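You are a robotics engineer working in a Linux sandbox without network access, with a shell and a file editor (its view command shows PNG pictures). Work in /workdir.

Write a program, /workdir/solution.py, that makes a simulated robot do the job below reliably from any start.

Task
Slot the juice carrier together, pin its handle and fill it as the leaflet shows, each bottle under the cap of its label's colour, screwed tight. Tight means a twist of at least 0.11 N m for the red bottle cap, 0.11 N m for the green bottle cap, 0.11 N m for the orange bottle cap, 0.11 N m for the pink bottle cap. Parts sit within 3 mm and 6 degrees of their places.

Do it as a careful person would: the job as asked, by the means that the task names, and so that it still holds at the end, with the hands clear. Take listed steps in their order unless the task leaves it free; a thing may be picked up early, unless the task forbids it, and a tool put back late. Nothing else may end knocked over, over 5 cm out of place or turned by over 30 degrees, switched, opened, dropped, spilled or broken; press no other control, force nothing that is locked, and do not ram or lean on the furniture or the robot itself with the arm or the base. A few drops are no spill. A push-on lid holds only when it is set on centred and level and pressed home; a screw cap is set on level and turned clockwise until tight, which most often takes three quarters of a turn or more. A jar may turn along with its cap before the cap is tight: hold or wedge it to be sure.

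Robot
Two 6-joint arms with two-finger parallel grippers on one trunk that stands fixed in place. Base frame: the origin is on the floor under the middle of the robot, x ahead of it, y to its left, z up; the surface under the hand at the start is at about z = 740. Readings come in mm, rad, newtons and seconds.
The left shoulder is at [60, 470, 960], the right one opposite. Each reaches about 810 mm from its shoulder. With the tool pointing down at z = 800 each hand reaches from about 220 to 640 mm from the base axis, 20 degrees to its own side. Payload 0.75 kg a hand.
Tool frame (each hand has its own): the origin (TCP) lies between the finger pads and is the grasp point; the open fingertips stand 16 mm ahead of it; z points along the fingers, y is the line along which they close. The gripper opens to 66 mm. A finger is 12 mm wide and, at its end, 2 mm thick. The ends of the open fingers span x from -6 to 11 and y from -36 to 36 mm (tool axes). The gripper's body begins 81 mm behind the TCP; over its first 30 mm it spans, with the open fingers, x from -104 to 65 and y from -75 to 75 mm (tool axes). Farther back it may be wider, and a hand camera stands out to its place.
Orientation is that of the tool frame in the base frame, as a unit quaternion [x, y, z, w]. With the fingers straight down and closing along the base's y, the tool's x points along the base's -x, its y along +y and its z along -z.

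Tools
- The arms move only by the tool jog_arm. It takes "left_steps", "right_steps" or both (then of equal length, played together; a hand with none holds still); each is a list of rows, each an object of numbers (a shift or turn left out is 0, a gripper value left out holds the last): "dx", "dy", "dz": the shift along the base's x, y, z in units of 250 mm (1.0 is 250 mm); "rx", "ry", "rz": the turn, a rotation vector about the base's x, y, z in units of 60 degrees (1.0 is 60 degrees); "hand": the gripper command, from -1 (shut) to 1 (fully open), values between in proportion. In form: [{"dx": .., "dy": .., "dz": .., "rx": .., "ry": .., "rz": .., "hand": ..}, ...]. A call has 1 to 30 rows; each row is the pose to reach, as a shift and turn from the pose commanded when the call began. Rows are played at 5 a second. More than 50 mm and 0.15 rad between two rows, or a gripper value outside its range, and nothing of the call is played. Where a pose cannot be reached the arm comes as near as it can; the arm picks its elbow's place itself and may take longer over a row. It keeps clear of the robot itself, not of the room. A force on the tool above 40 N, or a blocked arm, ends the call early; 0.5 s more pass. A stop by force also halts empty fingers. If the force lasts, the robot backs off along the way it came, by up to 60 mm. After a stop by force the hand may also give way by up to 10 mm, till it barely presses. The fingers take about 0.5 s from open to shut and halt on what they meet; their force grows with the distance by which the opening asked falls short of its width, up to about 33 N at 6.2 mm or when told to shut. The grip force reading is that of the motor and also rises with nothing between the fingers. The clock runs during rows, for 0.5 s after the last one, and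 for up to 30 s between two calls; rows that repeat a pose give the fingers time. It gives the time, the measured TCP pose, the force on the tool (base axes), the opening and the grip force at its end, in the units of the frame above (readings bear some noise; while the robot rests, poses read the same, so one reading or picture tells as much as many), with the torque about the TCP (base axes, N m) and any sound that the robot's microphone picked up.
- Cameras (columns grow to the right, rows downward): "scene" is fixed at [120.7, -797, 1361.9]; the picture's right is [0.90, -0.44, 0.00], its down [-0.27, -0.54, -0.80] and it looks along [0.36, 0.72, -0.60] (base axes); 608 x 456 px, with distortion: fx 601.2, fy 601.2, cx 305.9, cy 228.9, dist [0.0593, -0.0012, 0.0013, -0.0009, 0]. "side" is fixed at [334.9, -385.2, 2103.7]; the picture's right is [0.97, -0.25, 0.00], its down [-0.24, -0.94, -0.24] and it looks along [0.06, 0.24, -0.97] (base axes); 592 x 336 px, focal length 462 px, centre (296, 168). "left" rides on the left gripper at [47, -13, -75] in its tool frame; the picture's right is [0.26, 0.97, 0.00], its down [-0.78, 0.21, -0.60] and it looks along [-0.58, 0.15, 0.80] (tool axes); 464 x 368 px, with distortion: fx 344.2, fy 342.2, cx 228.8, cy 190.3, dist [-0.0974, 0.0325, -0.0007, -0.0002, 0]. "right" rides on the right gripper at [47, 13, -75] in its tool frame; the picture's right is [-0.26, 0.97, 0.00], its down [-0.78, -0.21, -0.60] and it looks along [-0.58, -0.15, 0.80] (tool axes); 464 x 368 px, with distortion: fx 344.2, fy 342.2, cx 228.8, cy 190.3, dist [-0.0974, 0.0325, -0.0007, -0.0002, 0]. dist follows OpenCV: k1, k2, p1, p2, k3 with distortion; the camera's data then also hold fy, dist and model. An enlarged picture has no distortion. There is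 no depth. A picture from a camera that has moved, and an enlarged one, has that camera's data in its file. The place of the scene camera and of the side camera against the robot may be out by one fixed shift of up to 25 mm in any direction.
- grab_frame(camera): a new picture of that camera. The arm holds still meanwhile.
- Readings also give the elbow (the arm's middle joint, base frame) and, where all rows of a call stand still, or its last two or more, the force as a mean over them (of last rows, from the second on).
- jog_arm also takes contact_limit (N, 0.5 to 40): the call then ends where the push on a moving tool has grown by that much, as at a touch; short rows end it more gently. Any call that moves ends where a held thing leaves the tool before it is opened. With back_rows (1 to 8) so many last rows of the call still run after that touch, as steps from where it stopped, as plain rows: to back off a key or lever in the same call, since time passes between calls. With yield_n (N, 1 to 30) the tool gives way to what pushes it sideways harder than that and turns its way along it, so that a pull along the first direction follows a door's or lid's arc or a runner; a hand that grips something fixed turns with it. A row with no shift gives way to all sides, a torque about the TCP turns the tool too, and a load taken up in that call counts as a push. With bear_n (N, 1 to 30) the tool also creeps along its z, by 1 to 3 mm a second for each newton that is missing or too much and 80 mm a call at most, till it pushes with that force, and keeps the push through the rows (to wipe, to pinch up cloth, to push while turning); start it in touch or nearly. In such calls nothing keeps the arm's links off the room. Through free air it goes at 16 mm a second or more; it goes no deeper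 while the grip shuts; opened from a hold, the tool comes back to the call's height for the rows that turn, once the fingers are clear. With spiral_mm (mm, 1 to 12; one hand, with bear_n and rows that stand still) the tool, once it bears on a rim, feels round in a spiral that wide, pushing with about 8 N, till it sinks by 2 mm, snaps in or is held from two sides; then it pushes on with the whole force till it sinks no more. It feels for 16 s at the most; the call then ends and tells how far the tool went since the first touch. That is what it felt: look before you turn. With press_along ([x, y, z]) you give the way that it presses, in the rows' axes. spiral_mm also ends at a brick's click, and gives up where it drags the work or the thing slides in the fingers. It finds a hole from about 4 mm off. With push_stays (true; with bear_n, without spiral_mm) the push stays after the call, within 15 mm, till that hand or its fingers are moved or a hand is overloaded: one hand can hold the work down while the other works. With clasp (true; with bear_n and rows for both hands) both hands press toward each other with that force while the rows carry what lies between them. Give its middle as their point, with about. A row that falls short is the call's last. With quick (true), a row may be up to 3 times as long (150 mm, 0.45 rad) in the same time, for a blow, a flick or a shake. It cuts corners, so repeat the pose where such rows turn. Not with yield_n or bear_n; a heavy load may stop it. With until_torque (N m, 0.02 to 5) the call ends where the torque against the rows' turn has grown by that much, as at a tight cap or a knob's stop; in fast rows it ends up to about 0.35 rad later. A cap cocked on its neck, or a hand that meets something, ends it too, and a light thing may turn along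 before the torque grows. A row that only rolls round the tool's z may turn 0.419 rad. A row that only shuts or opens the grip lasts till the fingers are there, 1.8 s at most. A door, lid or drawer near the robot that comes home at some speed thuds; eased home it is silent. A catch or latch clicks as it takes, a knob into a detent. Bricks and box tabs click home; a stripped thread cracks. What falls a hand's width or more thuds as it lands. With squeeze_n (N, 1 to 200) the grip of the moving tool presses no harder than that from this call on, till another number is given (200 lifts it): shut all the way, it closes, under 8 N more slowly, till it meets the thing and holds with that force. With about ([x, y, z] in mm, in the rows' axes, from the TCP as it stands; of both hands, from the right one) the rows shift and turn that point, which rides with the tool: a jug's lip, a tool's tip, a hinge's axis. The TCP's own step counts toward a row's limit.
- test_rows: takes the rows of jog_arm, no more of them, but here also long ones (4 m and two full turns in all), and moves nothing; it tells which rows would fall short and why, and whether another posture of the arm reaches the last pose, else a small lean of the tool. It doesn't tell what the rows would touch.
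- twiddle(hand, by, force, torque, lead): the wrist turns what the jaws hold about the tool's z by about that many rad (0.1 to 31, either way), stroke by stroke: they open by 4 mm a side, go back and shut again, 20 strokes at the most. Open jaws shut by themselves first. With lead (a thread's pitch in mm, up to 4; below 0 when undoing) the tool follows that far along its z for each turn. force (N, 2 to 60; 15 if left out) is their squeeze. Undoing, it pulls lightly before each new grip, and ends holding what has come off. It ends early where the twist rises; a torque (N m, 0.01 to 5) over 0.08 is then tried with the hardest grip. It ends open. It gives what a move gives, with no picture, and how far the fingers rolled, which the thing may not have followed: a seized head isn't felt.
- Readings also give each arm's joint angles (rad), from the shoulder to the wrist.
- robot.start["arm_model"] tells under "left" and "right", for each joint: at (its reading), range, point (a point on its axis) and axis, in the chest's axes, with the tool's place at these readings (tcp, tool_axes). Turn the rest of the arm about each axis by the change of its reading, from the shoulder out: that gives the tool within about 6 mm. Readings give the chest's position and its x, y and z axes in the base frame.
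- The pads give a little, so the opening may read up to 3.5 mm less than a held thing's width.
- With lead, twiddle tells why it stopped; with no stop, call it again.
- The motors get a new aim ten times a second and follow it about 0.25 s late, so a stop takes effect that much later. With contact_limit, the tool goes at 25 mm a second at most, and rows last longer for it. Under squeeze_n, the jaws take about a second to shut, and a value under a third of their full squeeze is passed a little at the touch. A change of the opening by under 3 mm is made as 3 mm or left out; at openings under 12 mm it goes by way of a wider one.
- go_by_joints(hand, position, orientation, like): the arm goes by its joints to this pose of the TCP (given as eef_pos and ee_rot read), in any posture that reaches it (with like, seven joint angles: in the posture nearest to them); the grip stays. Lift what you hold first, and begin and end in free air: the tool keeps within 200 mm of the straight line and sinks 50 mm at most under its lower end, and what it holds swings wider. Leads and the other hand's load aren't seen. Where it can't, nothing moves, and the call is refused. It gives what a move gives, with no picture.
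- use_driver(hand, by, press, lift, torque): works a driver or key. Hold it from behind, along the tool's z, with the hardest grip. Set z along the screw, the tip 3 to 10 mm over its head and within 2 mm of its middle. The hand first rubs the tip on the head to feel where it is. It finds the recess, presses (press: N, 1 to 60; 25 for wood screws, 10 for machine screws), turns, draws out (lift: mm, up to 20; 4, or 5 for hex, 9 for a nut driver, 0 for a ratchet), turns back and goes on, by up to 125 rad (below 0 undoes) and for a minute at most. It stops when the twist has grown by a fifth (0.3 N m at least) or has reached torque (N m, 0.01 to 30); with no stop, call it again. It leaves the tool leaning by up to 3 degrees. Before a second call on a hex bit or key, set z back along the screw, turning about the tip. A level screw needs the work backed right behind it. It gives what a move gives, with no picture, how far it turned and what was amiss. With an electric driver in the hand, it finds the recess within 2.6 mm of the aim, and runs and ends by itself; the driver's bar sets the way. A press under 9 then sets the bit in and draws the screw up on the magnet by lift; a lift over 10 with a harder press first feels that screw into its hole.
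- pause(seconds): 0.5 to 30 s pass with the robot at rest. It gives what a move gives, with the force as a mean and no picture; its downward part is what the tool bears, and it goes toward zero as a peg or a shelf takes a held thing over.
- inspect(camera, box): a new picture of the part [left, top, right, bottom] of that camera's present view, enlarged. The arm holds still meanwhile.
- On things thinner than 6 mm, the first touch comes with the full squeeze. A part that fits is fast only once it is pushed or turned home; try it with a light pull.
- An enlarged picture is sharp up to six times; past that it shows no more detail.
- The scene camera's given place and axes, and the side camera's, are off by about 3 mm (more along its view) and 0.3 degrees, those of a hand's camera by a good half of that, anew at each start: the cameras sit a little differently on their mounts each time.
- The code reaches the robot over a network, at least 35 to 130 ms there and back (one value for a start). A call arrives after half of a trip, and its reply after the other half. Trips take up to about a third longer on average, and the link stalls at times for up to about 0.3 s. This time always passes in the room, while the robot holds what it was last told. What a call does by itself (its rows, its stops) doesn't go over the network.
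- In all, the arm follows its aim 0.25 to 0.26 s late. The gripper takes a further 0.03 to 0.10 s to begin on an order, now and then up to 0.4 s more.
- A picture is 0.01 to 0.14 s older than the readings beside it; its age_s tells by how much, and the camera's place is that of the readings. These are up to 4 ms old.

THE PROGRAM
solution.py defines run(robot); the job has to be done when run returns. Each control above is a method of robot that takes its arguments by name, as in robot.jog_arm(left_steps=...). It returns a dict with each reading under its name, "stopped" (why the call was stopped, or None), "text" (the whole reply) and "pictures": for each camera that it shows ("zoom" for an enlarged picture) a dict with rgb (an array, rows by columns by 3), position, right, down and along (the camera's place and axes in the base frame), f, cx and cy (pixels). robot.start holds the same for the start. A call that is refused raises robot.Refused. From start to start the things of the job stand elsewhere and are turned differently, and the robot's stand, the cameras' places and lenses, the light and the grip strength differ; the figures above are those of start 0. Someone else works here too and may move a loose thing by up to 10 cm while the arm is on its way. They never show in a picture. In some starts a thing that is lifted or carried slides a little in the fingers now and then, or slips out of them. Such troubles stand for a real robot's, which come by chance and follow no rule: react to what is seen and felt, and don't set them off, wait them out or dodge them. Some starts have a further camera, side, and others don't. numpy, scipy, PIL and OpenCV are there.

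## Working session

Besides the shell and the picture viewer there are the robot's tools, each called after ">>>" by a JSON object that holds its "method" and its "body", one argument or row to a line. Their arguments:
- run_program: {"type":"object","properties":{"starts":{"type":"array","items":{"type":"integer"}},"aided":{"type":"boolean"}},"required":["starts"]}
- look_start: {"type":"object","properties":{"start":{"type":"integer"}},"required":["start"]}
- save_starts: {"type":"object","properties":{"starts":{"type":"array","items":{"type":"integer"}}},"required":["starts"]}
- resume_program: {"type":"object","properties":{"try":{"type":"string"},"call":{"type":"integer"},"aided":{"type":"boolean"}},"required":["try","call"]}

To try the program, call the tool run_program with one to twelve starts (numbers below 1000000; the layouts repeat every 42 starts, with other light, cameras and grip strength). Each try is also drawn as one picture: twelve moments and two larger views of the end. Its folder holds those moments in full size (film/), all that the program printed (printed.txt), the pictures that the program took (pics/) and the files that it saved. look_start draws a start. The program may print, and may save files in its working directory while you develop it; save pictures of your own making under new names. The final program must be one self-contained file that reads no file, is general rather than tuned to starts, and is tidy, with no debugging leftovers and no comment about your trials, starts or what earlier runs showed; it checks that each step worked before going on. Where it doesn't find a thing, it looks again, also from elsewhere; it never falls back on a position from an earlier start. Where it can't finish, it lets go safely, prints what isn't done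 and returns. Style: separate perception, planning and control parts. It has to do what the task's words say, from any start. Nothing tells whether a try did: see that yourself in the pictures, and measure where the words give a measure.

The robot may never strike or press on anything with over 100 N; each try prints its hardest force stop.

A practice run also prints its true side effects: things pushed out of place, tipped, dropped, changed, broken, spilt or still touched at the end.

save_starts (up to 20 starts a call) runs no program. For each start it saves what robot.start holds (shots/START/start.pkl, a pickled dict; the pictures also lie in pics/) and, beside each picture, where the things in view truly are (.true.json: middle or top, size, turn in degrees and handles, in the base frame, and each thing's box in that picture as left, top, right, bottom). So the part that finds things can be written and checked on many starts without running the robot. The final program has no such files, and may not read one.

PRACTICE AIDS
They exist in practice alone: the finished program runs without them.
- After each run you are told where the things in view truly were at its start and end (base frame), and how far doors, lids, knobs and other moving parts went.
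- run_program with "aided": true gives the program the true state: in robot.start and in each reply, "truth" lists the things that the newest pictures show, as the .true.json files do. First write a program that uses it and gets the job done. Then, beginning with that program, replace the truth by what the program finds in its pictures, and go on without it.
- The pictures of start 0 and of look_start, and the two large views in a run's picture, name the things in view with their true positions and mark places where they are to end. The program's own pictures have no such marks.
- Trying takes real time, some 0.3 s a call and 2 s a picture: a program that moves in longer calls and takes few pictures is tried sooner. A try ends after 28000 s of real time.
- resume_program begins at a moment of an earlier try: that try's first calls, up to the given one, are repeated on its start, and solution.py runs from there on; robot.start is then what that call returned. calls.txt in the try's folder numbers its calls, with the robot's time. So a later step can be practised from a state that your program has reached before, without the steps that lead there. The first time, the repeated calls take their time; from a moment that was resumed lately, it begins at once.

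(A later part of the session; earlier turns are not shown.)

```bash
cd /workdir && cat src/c_vision.py
```

```text
from b_models import *
# ======================================================================== perception: pictures


def spread(mm, degrees):
    """Expected error of a pose, per axis of a twist."""
    return np.r_[np.broadcast_to(mm, 3), np.broadcast_to(degrees, 3) * DEG]


def hidden(points, eye, hulls):
    """Which points have a solid between them and the eye."""
    out = np.zeros(len(points), bool)
    sights = eye - points
    lengths = np.linalg.norm(sights, axis=1)
    for hull in hulls:
        offset = hull.centre - points
        along = np.clip((offset * sights).sum(1) / lengths, 0, lengths)
        near = np.flatnonzero(~out & ((offset ** 2).sum(1) - along ** 2 < hull.radius ** 2))
        if len(near):
            depth = -(points[near] @ hull.planes[:, :3].T + hull.planes[:, 3] + .2)
            rate = sights[near] @ hull.planes[:, :3].T
            t = depth / np.where(np.abs(rate) < 1e-9, 1e-9, rate)
            entering = rate <= -1e-9
            out[near] = np.where(entering, t, 0).max(1).clip(0) < np.where(entering, 1, t).min(1).clip(None, 1)
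    return out


# Colours after white balance: range of hue (degrees), of saturation, and of value against the table's.
COLOURS = [('red', (-7, 9), (.2, 1), (.1, 9)), ('pink', (-40, -8), (.2, 1), (.3, 9)),
           ('orange', (20, 34), (.56, 1), (.4, 9)), ('orange', (17, 29), (.3, 1), (1.06, 9)),
           ('green', (50, 135), (.2, 1), (.2, 9)), ('brown', (13, 26), (.2, .6), (.15, 1.1)),
           ('wood', (27, 42), (.18, .54), (.2, 9)), ('plain', (-999, 999), (-1, .16), (.55, 9)),
           ('vivid', (-999, 999), (.3, 1), (.25, 9))]


class View:
    """One picture, the pose of its camera, and the solids of the robot in front of it."""

    def __init__(self, picture, camera, joints=None):
        self.camera, self.joints, self.white, self.posture = camera, joints, None, {}
        self.rgb = np.ascontiguousarray(picture['rgb'][..., :3])
        self.size = np.array(self.rgb.shape[1::-1])
        self.f = np.array([picture['f'], picture.get('fy') or picture['f']])
        self.c = np.array([picture['cx'], picture['cy']]) - .5
        self.dist = np.zeros(5) if picture.get('dist') is None else np.array(picture['dist'], float)
        U, _, V = np.linalg.svd(np.c_[picture['right'], picture['down'], picture['along']])
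        self.given = self.T = pose(U @ V, picture['position'])
        self.blockers = []
        self.doubt = spread(.3, .1)
        self.image = cv2.GaussianBlur(np.log(self.rgb.astype(np.float32) + 20), (0, 0), .6)
        self._directions, self._hsv, self._colours = None, None, {}

    def project(self, points):
        """Pixels of points given in the camera's frame."""
        u = points[..., :2] / np.maximum(points[..., 2:], 1e-3)
        k1, k2, p1, p2, k3 = self.dist
        x, y = u[..., :1].clip(-2, 2), u[..., 1:].clip(-2, 2)
        r = np.minimum(x * x + y * y, 1.5)
        skew = np.concatenate([2 * p1 * x * y + p2 * (r + 2 * x * x), p1 * (r + 2 * y * y) + 2 * p2 * x * y], -1)
        return (u * (1 + r * (k1 + r * (k2 + r * k3))) + skew) * self.f + self.c

    def pixels(self, points):
        return self.project(apply(inv(self.T), points))

    def inside(self, pixels, border=3):
        return ((pixels > border) & (pixels < self.size - 1 - border)).all(-1)

    def scale(self, point):
        """Pixels per mm at a point."""
        return self.f[0] / max(apply(inv(self.T), point)[2], 20)

    def sees(self, points, others=()):
        local = apply(inv(self.T), points)
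        ok = self.inside(self.project(local)) & (local[:, 2] > 5)
        ok[ok] = ~hidden(points[ok], self.T[:3, 3], list(others) + self.blockers)
        return ok

    def marks(self, shape, T, others=()):
        """The marks of a shape, in its own frame, that the picture should show."""
        eye = apply(inv(T), self.T[:3, 3])
        marks = shape.marks(eye)
        sight = unit(eye - marks[:, :3])
        marks = marks[np.maximum((sight * marks[:, 6:9]).sum(1), (sight * marks[:, 9:12]).sum(1)) > 0]
        marks = marks[~hidden(marks[:, :3], eye, shape.hulls)]
        return marks[self.sees(apply(T, marks[:, :3]), others)]

    def normals(self, marks, T):
        """Pixels of marks and the picture's directions across them; T leads into the camera's frame."""
        points = apply(T, marks[:, :3])
        pixels = self.project(points)
        along = unit(self.project(points + .1 * marks[:, 3:6] @ T[:3, :3].T) - pixels)
        return pixels, along[:, ::-1] * [-1, 1]

    def edges_near(self, pixels, normals, radius):
        """Offsets and trust of the four strongest edges across each mark."""
        t = np.arange(-radius - 1, radius + 1.01, .5)
        profile = 0
        for aside in (-1.5, 0, 1.5):
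            grid = (pixels + aside * normals[:, ::-1] * [-1, 1])[:, None] + t[:, None] * normals[:, None]
            profile = profile + cv2.remap(self.image, grid.astype(np.float32), None, cv2.INTER_LINEAR,
                                          borderMode=cv2.BORDER_REPLICATE) / 3
        change = profile[:, 2:] - profile[:, :-2]
        grey = change.mean(2)
        g = np.sqrt(grey ** 2 + 4 * ((change - grey[..., None]) ** 2).mean(2))
        before, here, after = g[:, :-2], g[:, 1:-1], g[:, 2:]
        peak = (here > before) & (here >= after)
        offset = np.where(peak, t[2:-2] + .25 * (before - after) / np.minimum(before - 2 * here + after, -1e-9), 0)
        best = np.argsort(-here * peak, 1)[:, :4]
        strength = np.take_along_axis(here * peak, best, 1)
        trust = strength ** 2 / (strength ** 2 + .04 ** 2) * np.sqrt(strength / (strength[:, :1] + 1e-6))
        return np.take_along_axis(offset, best, 1), trust

    def blocked(self):
        """Mask of the pixels that the robot covers."""
        mask = np.zeros(self.rgb.shape[:2], np.uint8)
        for hull in self.blockers:
            points = apply(inv(self.T), hull.points)
            points = points[(points[:, 2] > 5) & (np.abs(points[:, :2]).max(1) < 4 * points[:, 2])]
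            if len(points) > 2:
                outline = cv2.convexHull(self.project(points).clip(-9999, 9999).astype(np.int32))
                cv2.fillConvexPoly(mask, outline, 1)
        return cv2.dilate(mask, np.ones((11, 11))) > 0

    def balance(self):
        """The colour of the grey table in this picture."""
        if self.white is None:
            high, low = self.rgb.max(2), self.rgb.min(2)
            grey = (high - low < .25 * high) & (high > .6 * np.percentile(high, 80))
            self.white = np.median(self.rgb[grey], 0) if grey.any() else np.full(3, 128)
        return self.white

    def colour(self, name):
        """How well each pixel has a colour, from 0 to 1."""
        if self._hsv is None:
            rgb = cv2.GaussianBlur(self.rgb.astype(np.float32), (0, 0), .8) / self.balance()
            hue, saturation, value = cv2.split(cv2.cvtColor(np.float32(rgb), cv2.COLOR_RGB2HSV))
            self._hsv = wrap(hue - 90, 360) + 90, saturation * value / (value + .1), value
        if name not in self._colours:
            fits = [[(np.minimum(channel - low, high - channel) / soft + .5).clip(0, 1)
                     for channel, (low, high), soft in zip(self._hsv, ranges, (4, .08, .15))]
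                    for colour, *ranges in COLOURS if colour == name]
            self._colours[name] = np.min(fits, 1).max(0)
        return self._colours[name]

    def directions(self, blur):
        """For eight directions, how near each pixel is to an edge that faces that way."""
        if self._directions is None:
            gx, gy = (cv2.Sobel(self.image, cv2.CV_32F, dx, 1 - dx, scale=1 / 8) for dx in (1, 0))

            def product(a, b):
                return 4 * (a * b).mean(2) - 3 * a.mean(2) * b.mean(2)

            xx, yy, xy = product(gx, gx), product(gy, gy), product(gx, gy)
            cosine, sine = np.array([xx - yy, 2 * xy]) / (xx + yy + .03 ** 2)
            self._directions = [np.float32(np.maximum(cosine * np.cos(a) + sine * np.sin(a), 0) ** 2)
                                for a in np.arange(8) * np.pi / 4]
        blocked, kernel = self.blocked(), np.ones((2 * int(blur / 2) + 1,) * 2)
        maps = np.array([cv2.GaussianBlur(cv2.dilate(m, kernel), (0, 0), blur) for m in self._directions])
        maps -= maps[:, ~blocked].mean() if not blocked.all() else 0
        maps[:, blocked] = 0
        return maps


def sample(image, pixels, layer=None):
    """Values of a map at pixels, nought outside it."""
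    height, width = image.shape[-2:]
    x, y = np.moveaxis(np.rint(pixels.clip(-1, 9999)).astype(int), -1, 0)
    inside = (x >= 0) & (y >= 0) & (x < width) & (y < height)
    index = (y.clip(0, height - 1), x.clip(0, width - 1))
    return inside * image[index if layer is None else (layer,) + index]


def seek(views, shape, T, axes, others=(), pivot=np.zeros(3)):
    """The pose whose edges the pictures bear out best; axes holds the values to try per axis of a twist."""
    offsets = np.array(list(itertools.product(*[np.atleast_1d(a) for a in axes])), float)
    turns = Rotation.from_rotvec(offsets[:, 3:]).as_matrix()
    step = max([np.diff(a).min() for a in axes[:3] if np.size(a) > 1] + [1.0])
    score = np.zeros(len(offsets))
    for view in views:
        marks = view.marks(shape, T, others)
        if len(marks) < 8:
            continue
        marks = marks[::len(marks) // 150 + 1]
        into = inv(view.T) @ T
        normals = view.normals(marks, into)[1]
        layers = np.rint(np.arctan2(normals[:, 1], normals[:, 0]) / (np.pi / 8)).astype(int) % 8
        maps = view.directions(np.clip(.5 * step * view.scale(T[:3, 3]), 1, 8))
        for rows in np.array_split(np.arange(len(offsets)), len(offsets) // 2000 + 1):
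            points = (marks[:, :3] - pivot) @ turns[rows].transpose(0, 2, 1) + offsets[rows, None, :3] + pivot
            score[rows] += sample(maps, view.project(apply(into, points)), layers) @ marks[:, 12]
    return T @ shift(pivot) @ twist(offsets[score.argmax()]) @ shift(-pivot)


def steps(reach, step):
    count = int(np.ceil(reach / step))
    return np.arange(-count, count + 1) * step


class Fit:
    """One shape to be fitted: its pose, how far that may be out, and how well it then matches."""

    def __init__(self, shape, T, doubt, seen_by=None):
        self.shape, self.T, self.doubt, self.seen_by = shape, T, doubt, seen_by
        self.match, self.count, self.covariance = 0.0, 0, np.diag(doubt ** 2)


def align(views, fits, others=(), reach=3.0):
    """Moves shapes and cameras, each within its doubt, till the edges match; reach is in mm."""
    doubts = np.concatenate([item.doubt for item in fits + views])
    starts = [item.T for item in fits + views]
    x = np.zeros(len(doubts))
    for share in (1, .6, .35, .2, .1):
        solids = [[h.moved(fit.T) for h in fit.shape.hulls] for fit in fits]
        pairs = []
        for (i, fit), (j, view) in itertools.product(enumerate(fits), enumerate(views, len(fits))):
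            if fit.seen_by is None or view in fit.seen_by:
                rest = [h for k, hulls in enumerate(solids) if k != i for h in hulls]
                marks = view.marks(fit.shape, fit.T, rest + list(others))
                if len(marks):
                    pixels, normals = view.normals(marks, inv(view.T) @ fit.T)
                    scale = view.scale(apply(fit.T, marks[:, :3].mean(0)))
                    radius = np.ceil(np.clip(reach * share * scale, max(2, .5 * scale), 30))
                    pairs.append((i, j, marks, pixels, normals, radius, scale,
                                  *view.edges_near(pixels, normals, radius)))
        for _ in range(3):
            H, b = np.eye(len(x)), -x
            matched = np.zeros((len(fits), 2))
            for i, j, marks, pixels, normals, radius, scale, offsets, trust in pairs:
                fit, view = fits[i], views[j - len(fits)]
                T = inv(view.T) @ fit.T
                points = apply(T, marks[:, :3])
                misses = offsets - ((view.project(points) - pixels) * normals).sum(1, keepdims=True)
                belief = trust * np.exp(-.5 * (misses / (radius / 3)) ** 2)
                belief /= belief.sum(1, keepdims=True) + .1
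                weight = belief.sum(1)
                miss = (belief * misses).sum(1) / (weight + 1e-9)
                matched[i] += (weight > .5) @ marks[:, 12], marks[:, 12].sum()
                weight = weight * marks[:, 12] / (1.2 ** 2 + (.5 * scale) ** 2)
                g = normals * view.f
                g = np.c_[g, -(g * points[:, :2]).sum(1) / points[:, 2]] / points[:, 2:]
                own = g @ T[:3, :3]
                index = np.r_[6 * i:6 * i + 6, 6 * j:6 * j + 6]
                J = np.c_[own, np.cross(marks[:, :3], own), -g, -np.cross(points, g)] * doubts[index]
                H[np.ix_(index, index)] += J.T @ (J * weight[:, None])
                b[index] += J.T @ (weight * miss)
            x = x + np.linalg.solve(H, b)
            for item, start, change in zip(fits + views, starts, (x * doubts).reshape(-1, 6)):
                item.T = start @ twist(change)
    covariance = np.linalg.inv(H) * np.outer(doubts, doubts)
    for i, fit in enumerate(fits):
        fit.count = matched[i, 1]
        fit.match = matched[i, 0] / max(fit.count, 10)
        fit.covariance = covariance[6 * i:6 * i + 6, 6 * i:6 * i + 6]
    for view, start in zip(views, starts[len(fits):]):
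        view.T = start


class Calibration:
    """Errors of the arms and true places of the cameras, found from sightings of the carrier's floor."""

    ARM_DOUBT = np.r_[.02, .008, .008, .045, .03, .045, spread([5, 5, 3], [.3, .3, .01]), spread(1.3, .2)]
    FIXED_DOUBT = spread(15, .35)

    def __init__(self):
        self.reset()

    def reset(self):
        self.errors = {side: np.zeros(18) for side in SIDES}
        self.chains = dict(NOMINAL)
        self.place, self.sightings = None, []       # the floor's x, y and yaw

    def forget(self, camera):
        self.sightings = [sighting for sighting in self.sightings if sighting[0] != camera]

    def camera_pose(self, camera, given, joints):
        """Where a camera truly is: a fixed one from its given pose, a hand's from the arm's joints."""
        if camera not in SIDES:
            return given @ twist(self.errors.setdefault(camera, np.zeros(6)))
        return self.chains[camera].tool(joints) @ self.chains[camera].mount

    def count(self, camera):
        return sum(sighting[0] == camera for sighting in self.sightings)

    def add(self, view, fit):
        """Notes a free fit of the floor."""
        noise = spread(.35, .12) if view.camera in SIDES else spread(.2, .05)
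        root = np.linalg.cholesky(np.linalg.inv(fit.covariance + np.diag(noise ** 2))).T
        self.sightings.append((view.camera, view.given, view.joints, inv(view.T) @ fit.T, root))

    def solve(self, rounds=4):
        """Robust least squares; returns how far each sighting is from agreeing, in sigmas."""
        cameras = list(self.errors)
        starts = dict(zip(cameras, np.cumsum([0] + [len(self.errors[c]) for c in cameras])))
        prior = np.concatenate([self.ARM_DOUBT if c in SIDES else self.FIXED_DOUBT for c in cameras])
        size = len(prior) + 3
        for _ in range(rounds):
            H, b, misses = np.eye(size) * 1e-5, np.zeros(size), []
            H[:len(prior), :len(prior)] += np.diag(prior ** -2)
            b[:len(prior)] = -np.concatenate([self.errors[c] for c in cameras]) / prior ** 2
            for camera, given, joints, seen, root in self.sightings:
                C, P = self.camera_pose(camera, given, joints), flat(*self.place)
                motions = motions_of(C, P[:3, 3])
                if camera in SIDES:
                    chain = self.chains[camera]
                    motions = np.vstack([chain.jacobian(joints, P[:3, 3]).T, motions_of(chain.foot, P[:3, 3]), motions])
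                J = np.zeros((size, 6))
                J[starts[camera]:][:len(motions)] = motions
                J[-3:] = -np.eye(6)[[0, 1, 5]]
                J = root @ (J.reshape(-1, 3) @ P[:3, :3]).reshape(size, 6).T
                miss = root @ untwist(inv(P) @ C @ seen)
                misses.append(np.linalg.norm(miss) / 6 ** .5)
                weight = 1 / (1 + (misses[-1] / 3) ** 2)
                H += weight * J.T @ J
                b -= weight * J.T @ miss
            change = np.linalg.solve(H, b)
            for c in cameras:
                self.errors[c] = self.errors[c] + change[starts[c]:][:len(self.errors[c])]
            self.chains.update({side: Chain(side, self.errors[side]) for side in SIDES})
            self.place = self.place + change[-3:]
        return np.array(misses)


def motions_of(frame, point):
    """How a point and its axes move under each of the six twists of a frame that carries it."""
    axes = frame[:3, :3].T
    return np.block([[axes, 0 * axes], [np.cross(axes, point - frame[:3, 3]), axes]])
```

```bash
cd /workdir && awk '/== step 21/,/== step 22/' runs/035_start3/log.txt | cut -c1-200 | head -64; awk '/== step 26/,/== step 27/' runs/035_start3/log.txt | grep -v TRUE | cut -c1-200 | grep -E "cap at|nudge|TROUBLE|seat"; awk '/== step 26/,/== step 27/' runs/035_start3/log.txt | grep TRUE
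```

```text
== step 21 screwing the red cap on call 1224 t 1669.7 real 2065
plan red cap (right 4.38 46.00 46 0.00 [])
#92 c1232 sight red cap right+scene+side m0.91/195 [0.6 -0.1 0.9 | 0.1 0.1 0.0] sd [0.5 0.4 0.3] colour 1.00
close_in miss [0.3 0.5 0.1]
width 29.40
#93 c1246 load red cap right+scene+side m0.92/108 [0.7 0.2 -0.0 | -0.2 1.0 0.0] sd [0.6 0.2 0.3] m0.86/89 [0.7 3.0 -0.1 | -0.8 0.1 0.0] sd [1.2 0.6 0.4]
#94 c1249 load red cap right+side m0.95/61 [-0.6 -0.2 0.4 | -0.6 -0.6 0.0] sd [0.6 0.2 0.4] m0.91/73 [0.6 1.6 -0.3 | 0.2 0.3 -0.0] sd [1.2 0.7 0.4]
   adv 8.98 13.47 [ 2.   2.7 -0. ]
#95 c1256 load red cap right+side m1.00/59 [-0.2 0.1 0.6 | 0.1 -1.9 -0.0] sd [0.6 0.2 0.3] m0.92/71 [0.0 0.4 -0.2 | 0.3 0.1 -0.0] sd [1.2 0.7 0.4]
   adv 10.46 10.05 [-0.4 -0.2  0. ]
   adv 3 8.94 [ 1.9  0.5 -0. ]
#96 c1266 load red cap right+side m0.97/59 [0.1 0.1 0.1 | 0.0 -0.5 -0.0] sd [0.6 0.2 0.3] m0.85/71 [-0.5 -0.2 -0.2 | 0.4 0.3 0.0] sd [1.2 0.7 0.4]
   adv 10.35 10.48 [ 0.2 -0.5  0. ]
   adv 3 7.87 [ 2.2  0.3 -0. ]
#97 c1273 load red cap right+side m0.92/61 [-0.1 0.0 0.0 | -0.1 0.1 -0.0] sd [0.6 0.2 0.3] m0.90/73 [0.5 -0.0 -0.4 | 0.4 0.4 0.0] sd [1.2 0.7 0.4]
   adv 9.28 11.54 [ 0.1  0.6 -0. ]
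   adv 3 10.24 [ 2.6  1.7 -0. ]
#98 c1281 load red cap right+side m0.98/57 [-0.4 -0.0 0.1 | -0.0 0.3 0.0] sd [0.6 0.2 0.3] m0.88/69 [0.5 0.1 -0.5 | 0.3 0.5 0.0] sd [1.2 0.7 0.5]
   adv 9.75 9.84 [-0.6  0.1  0. ]
   adv 3 8.75 [ 1.9  1.1 -0. ]
TROUBLE 0 Trouble('the red cap does not go in') 1286 (transfer) (put)
   adv 19.52 19.34 [0.1 0.6 0. ]
   adv 16.52 15.45 [-0.  -0.1  0. ]
   adv 13.52 17.14 [1.8 1.2 0. ]
   adv 10.52 13.00 [1.5 1.1 0. ]
   adv 0 1.71 [0.7 0.8 0. ]
#99 c1306 relocate floor scene+side+scene m0.00/0 [-0.8 -0.0 0.0 | 0.0 0.0 -0.1] sd [0. 0. 0.] sure 0.91
plan red cap (right 4.39 46.00 46 0.00 [])
#100 c1313 sight red cap right+scene+side m0.92/195 [2.1 0.4 0.9 | 0.2 -0.0 -0.0] sd [0.7 0.2 0.3] colour 1.00
close_in miss [-0.5  0.5 -0.4]
width 29.10
again 0.88 0.88 0.88 0.90 [0.1 0.0 0.3 | -0.7 3.1 0.0]
#101 c1328 load red cap right+scene+side m0.88/107 [0.2 0.0 0.4 | -0.9 2.4 0.0] sd [0.6 0.2 0.3] m0.88/89 [0.1 -0.5 -0.6 | 0.8 0.6 0.0] sd [1.1 0.6 0.4]
#102 c1331 load red cap right+side m0.98/60 [-0.6 0.1 0.8 | 0.2 -2.6 0.0] sd [0.6 0.2 0.3] m0.95/75 [0.4 0.4 -0.3 | 0.6 0.5 0.0] sd [1.1 0.6 0.4]
   adv 8.21 9.34 [-0.3  0.7 -0. ]
   adv 5.21 9.44 [-0.4  1.1 -0. ]
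#103 c1341 load red cap right+side m1.00/58 [-0.3 0.0 0.2 | -0.1 -0.1 -0.0] sd [0.6 0.2 0.3] m0.94/72 [0.5 -0.5 -0.6 | 0.4 0.2 -0.0] sd [1.2 0.7 0.4]
   adv 9.32 11.74 [ 1.1  0.7 -0. ]
   adv 3 9.90 [ 3.3  1.2 -0. ]
#104 c1351 load red cap right+side m1.00/60 [0.0 0.0 0.0 | -0.0 0.2 -0.0] sd [0.6 0.2 0.3] m0.87/73 [0.3 -0.2 -0.5 | 0.4 0.1 -0.0] sd [1.2 0.7 0.4]
   adv 8.44 9.95 [-1.  -0.2  0. ]
   adv 3 9.95 [ 1.1  1.5 -0. ]
#105 c1358 load red cap right+side m0.95/61 [-0.1 -0.0 -0.0 | 0.1 0.2 -0.0] sd [0.6 0.2 0.3] m0.92/75 [0.8 -0.3 -0.6 | 0.2 -0.1 0.0] sd [1.1 0.6 0.4]
   adv 9.47 10.93 [-0.8 -1.  -0. ]
   adv 3 9.23 [ 4.5  0.7 -0. ]
#106 c1368 load red cap right+side m0.98/57 [0.0 -0.1 -0.1 | -0.0 0.7 -0.0] sd [0.6 0.2 0.3] m0.91/71 [0.3 -0.1 -0.6 | 0.2 0.0 0.0] sd [1.1 0.7 0.4]
   adv 9.58 10.96 [ 0.2  0.9 -0. ]
   adv 3 5.82 [ 2.5 -1.9 -0. ]
   adv 0 2.78 [ 2.3 -1.5 -0. ]
#107 c1385 seat red cap right+side m0.95/100 [-3.7 -1.1 3.0 | -0.7 0.4 -0.2] sd [0.3 0.2 0.3] m0.95/1203 [-0.5 -0.3 0.5 | -0.2 -0.1 -0.2] sd [0.1 0.2 0.1]
cap at [0.5 3.8 4.3] 0.58 strokes right 3.95 28.00 35.00
  TRUE view | off [-0.  -4.7] byaw 59.00 0 cap z 853.00 0 yaw -29.00 rel -88.00
close_in miss [ 0.3 -0.2 -0.3]
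#108 c1484 seat red cap right+side m0.93/92 [2.0 3.0 -3.5 | -0.3 0.3 -0.0] sd [0.3 0.2 0.3] m0.95/1190 [0.0 0.2 0.7 | -0.1 -0.0 -0.0] sd [0.1 0.2 0.1]
cap at [-3.   3.9  0. ] 0.96 strokes right 3.02 28.00 35.00
  TRUE view | off [ 2.9 -4.2] byaw -18.00 0 cap z 849.00 0 yaw 96.00 rel 114.00
== step 22 tightening the red cap call 1484 t 2040.1 real 2605
#140 c1928 seat pink cap left+scene m0.93/83 [0.2 0.1 1.0 | 0.0 0.0 -0.0] sd [0.3 0.1 0.3] m0.93/181 [-0.0 0.0 1.1 | -0.0 0.0 0.0] sd [0.2 0.3 0.4]
cap at [-3.5  3.8 -0.2] 0.03 strokes left 2.61 22.00 45.00
nudge miss [-1.1 -0.8  0. ] by [ 2.9 -4.3]
#141 c1950 seat pink cap left+scene m0.93/96 [0.9 1.2 1.1 | 0.0 0.0 -0.0] sd [0.3 0.1 0.3] m0.96/166 [0.0 0.0 1.3 | -0.0 0.0 0.0] sd [0.2 0.5 0.5]
cap at [ 1.2 -1.  -0.2] 0.03 strokes left 2.78 22.00 35.00
nudge miss [ 2.2 -1.8  0.5] by [-1.   1.1]
#142 c1973 seat pink cap left+scene m0.84/67 [2.3 4.0 1.0 | 0.0 0.0 -0.0] sd [0.3 0.2 0.3] m0.95/166 [-0.1 0.1 1.3 | -0.0 -0.0 -0.1] sd [0.3 0.5 0.5]
cap at [ 4.1 -2.5 -0.3] 0.05 strokes left 2.78 22.00 35.00
nudge miss [-0.4  0.4 -1.8] by [-3.7  3. ]
#143 c1996 seat pink cap left+scene m0.92/96 [-0.4 -1.7 1.2 | 0.0 0.0 -0.2] sd [0.3 0.1 0.3] m0.95/163 [0.3 0.1 1.4 | -0.0 0.1 -0.1] sd [0.2 0.5 0.5]
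cap at [-2.2  0.3 -0.1] 0.09 strokes left 2.78 22.00 35.00
nudge miss [-0.5 -0.4  0.1] by [ 1.9 -0.6]
#144 c2017 seat pink cap left+scene m0.94/93 [0.3 2.0 1.1 | 0.0 0.0 -0.2] sd [0.3 0.1 0.3] m0.93/165 [-0.0 0.2 1.4 | -0.0 0.1 -0.0] sd [0.2 0.5 0.5]
cap at [ 1.9 -0.6 -0.3] 0.08 strokes left 2.79 22.00 35.00
nudge miss [-0.3  0.5 -1.8] by [-1.9  0.9]
TROUBLE 0 Trouble('the pink bottle does not stand in the middle of its cell') 2034 (carry_out) (centre_bottle)
#146 c2043 seat pink cap left+scene m0.89/97 [-0.4 0.4 1.3 | 0.0 0.0 -0.2] sd [0.3 0.1 0.3] m0.95/163 [0.2 -0.4 1.4 | -0.0 0.1 0.0] sd [0.2 0.5 0.5]
cap at [ 0.1  0.7 -0.1] 0.08 strokes left 2.80 22.00 35.00
  TRUE view | off [-4.4  3.7] byaw 172.00 0 cap z 848.00 0 yaw 135.00 rel -37.00
  TRUE view | off [ 0.3 -0.6] byaw 172.00 0 cap z 848.00 0 yaw 135.00 rel -37.00
  TRUE view | off [ 3.6 -2.1] byaw 173.00 0 cap z 848.00 0 yaw 135.00 rel -38.00
  TRUE view | off [-2.9  0.9] byaw 172.00 0 cap z 848.00 0 yaw 135.00 rel -37.00
  TRUE view | off [ 1.3 -0.4] byaw 172.00 0 cap z 848.00 0 yaw 135.00 rel -37.00
  TRUE view | off [-1.   1.3] byaw 172.00 0 cap z 848.00 0 yaw 135.00 rel -37.00
```

>>> {"method": "save_starts", "body": {
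  "starts": [42,43,46,47,48,49,50,52,53,54,55,56,59,60,61,63,64,65,66,67]
}}

```text
shots/42: start.pkl, pics/000_scene.true.json, pics/000_right.true.json, pics/000_left.true.json, pics/000_side.true.json
shots/43: start.pkl, pics/000_scene.true.json, pics/000_right.true.json, pics/000_left.true.json, pics/000_side.true.json
shots/46: start.pkl, pics/000_scene.true.json, pics/000_right.true.json, pics/000_left.true.json, pics/000_side.true.json
shots/47: start.pkl, pics/000_scene.true.json, pics/000_right.true.json, pics/000_left.true.json, pics/000_side.true.json
shots/48: start.pkl, pics/000_scene.true.json, pics/000_right.true.json, pics/000_left.true.json, pics/000_side.true.json
shots/49: start.pkl, pics/000_scene.true.json, pics/000_right.true.json, pics/000_left.true.json, pics/000_side.true.json
shots/50: start.pkl, pics/000_scene.true.json, pics/000_right.true.json, pics/000_left.true.json, pics/000_side.true.json
shots/52: start.pkl, pics/000_scene.true.json, pics/000_right.true.json, pics/000_left.true.json, pics/000_side.true.json
shots/53: start.pkl, pics/000_scene.true.json, pics/000_right.true.json, pics/000_left.true.json, pics/000_side.true.json
shots/54: start.pkl, pics/000_scene.true.json, pics/000_right.true.json, pics/000_left.true.json, pics/000_side.true.json
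shots/55: start.pkl, pics/000_scene.true.json, pics/000_right.true.json, pics/000_left.true.json, pics/000_side.true.json
shots/56: start.pkl, pics/000_scene.true.json, pics/000_right.true.json, pics/000_left.true.json, pics/000_side.true.json
shots/59: start.pkl, pics/000_scene.true.json, pics/000_right.true.json, pics/000_left.true.json, pics/000_side.true.json
shots/60: start.pkl, pics/000_scene.true.json, pics/000_right.true.json, pics/000_left.true.json, pics/000_side.true.json
shots/61: start.pkl, pics/000_scene.true.json, pics/000_right.true.json, pics/000_left.true.json, pics/000_side.true.json
shots/63: start.pkl, pics/000_scene.true.json, pics/000_right.true.json, pics/000_left.true.json, pics/000_side.true.json
shots/64: start.pkl, pics/000_scene.true.json, pics/000_right.true.json, pics/000_left.true.json, pics/000_side.true.json
shots/65: start.pkl, pics/000_scene.true.json, pics/000_right.true.json, pics/000_left.true.json, pics/000_side.true.json
shots/66: start.pkl, pics/000_scene.true.json, pics/000_right.true.json, pics/000_left.true.json, pics/000_side.true.json
shots/67: start.pkl, pics/000_scene.true.json, pics/000_right.true.json, pics/000_left.true.json, pics/000_side.true.json
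```

```bash
cd /workdir && wc -l src/*.py && ls
```

```text
   211 src/a_geometry.py
   312 src/b_models.py
   326 src/c_vision.py
   280 src/d_find.py
   739 src/e_plan.py
   251 src/f_control.py
   521 src/g_skills.py
   485 src/h_job.py
    96 src/z_dev.py
  3221 total
build.py
cal12.pkl
dbg.py
e1.py
ed.py
exp
lay.py
lay2.py
ld.py
mont.py
old
out.sh
pics
runs
shots
show.py
solution.py
src
start0
t1.py
t10.py
t11.py
t12.py
t13.py
t14.py
t15.py
t16.py
t17.py
t18.py
t19.py
t2.py
t20.py
t21.py
t22.py
t23.py
t24.py
t25.py
t26.py
t27.py
t28.py
t3.py
t4.py
t5.py
t6.py
t7.py
t8.py
t9.py
v
x_nudge.py
```

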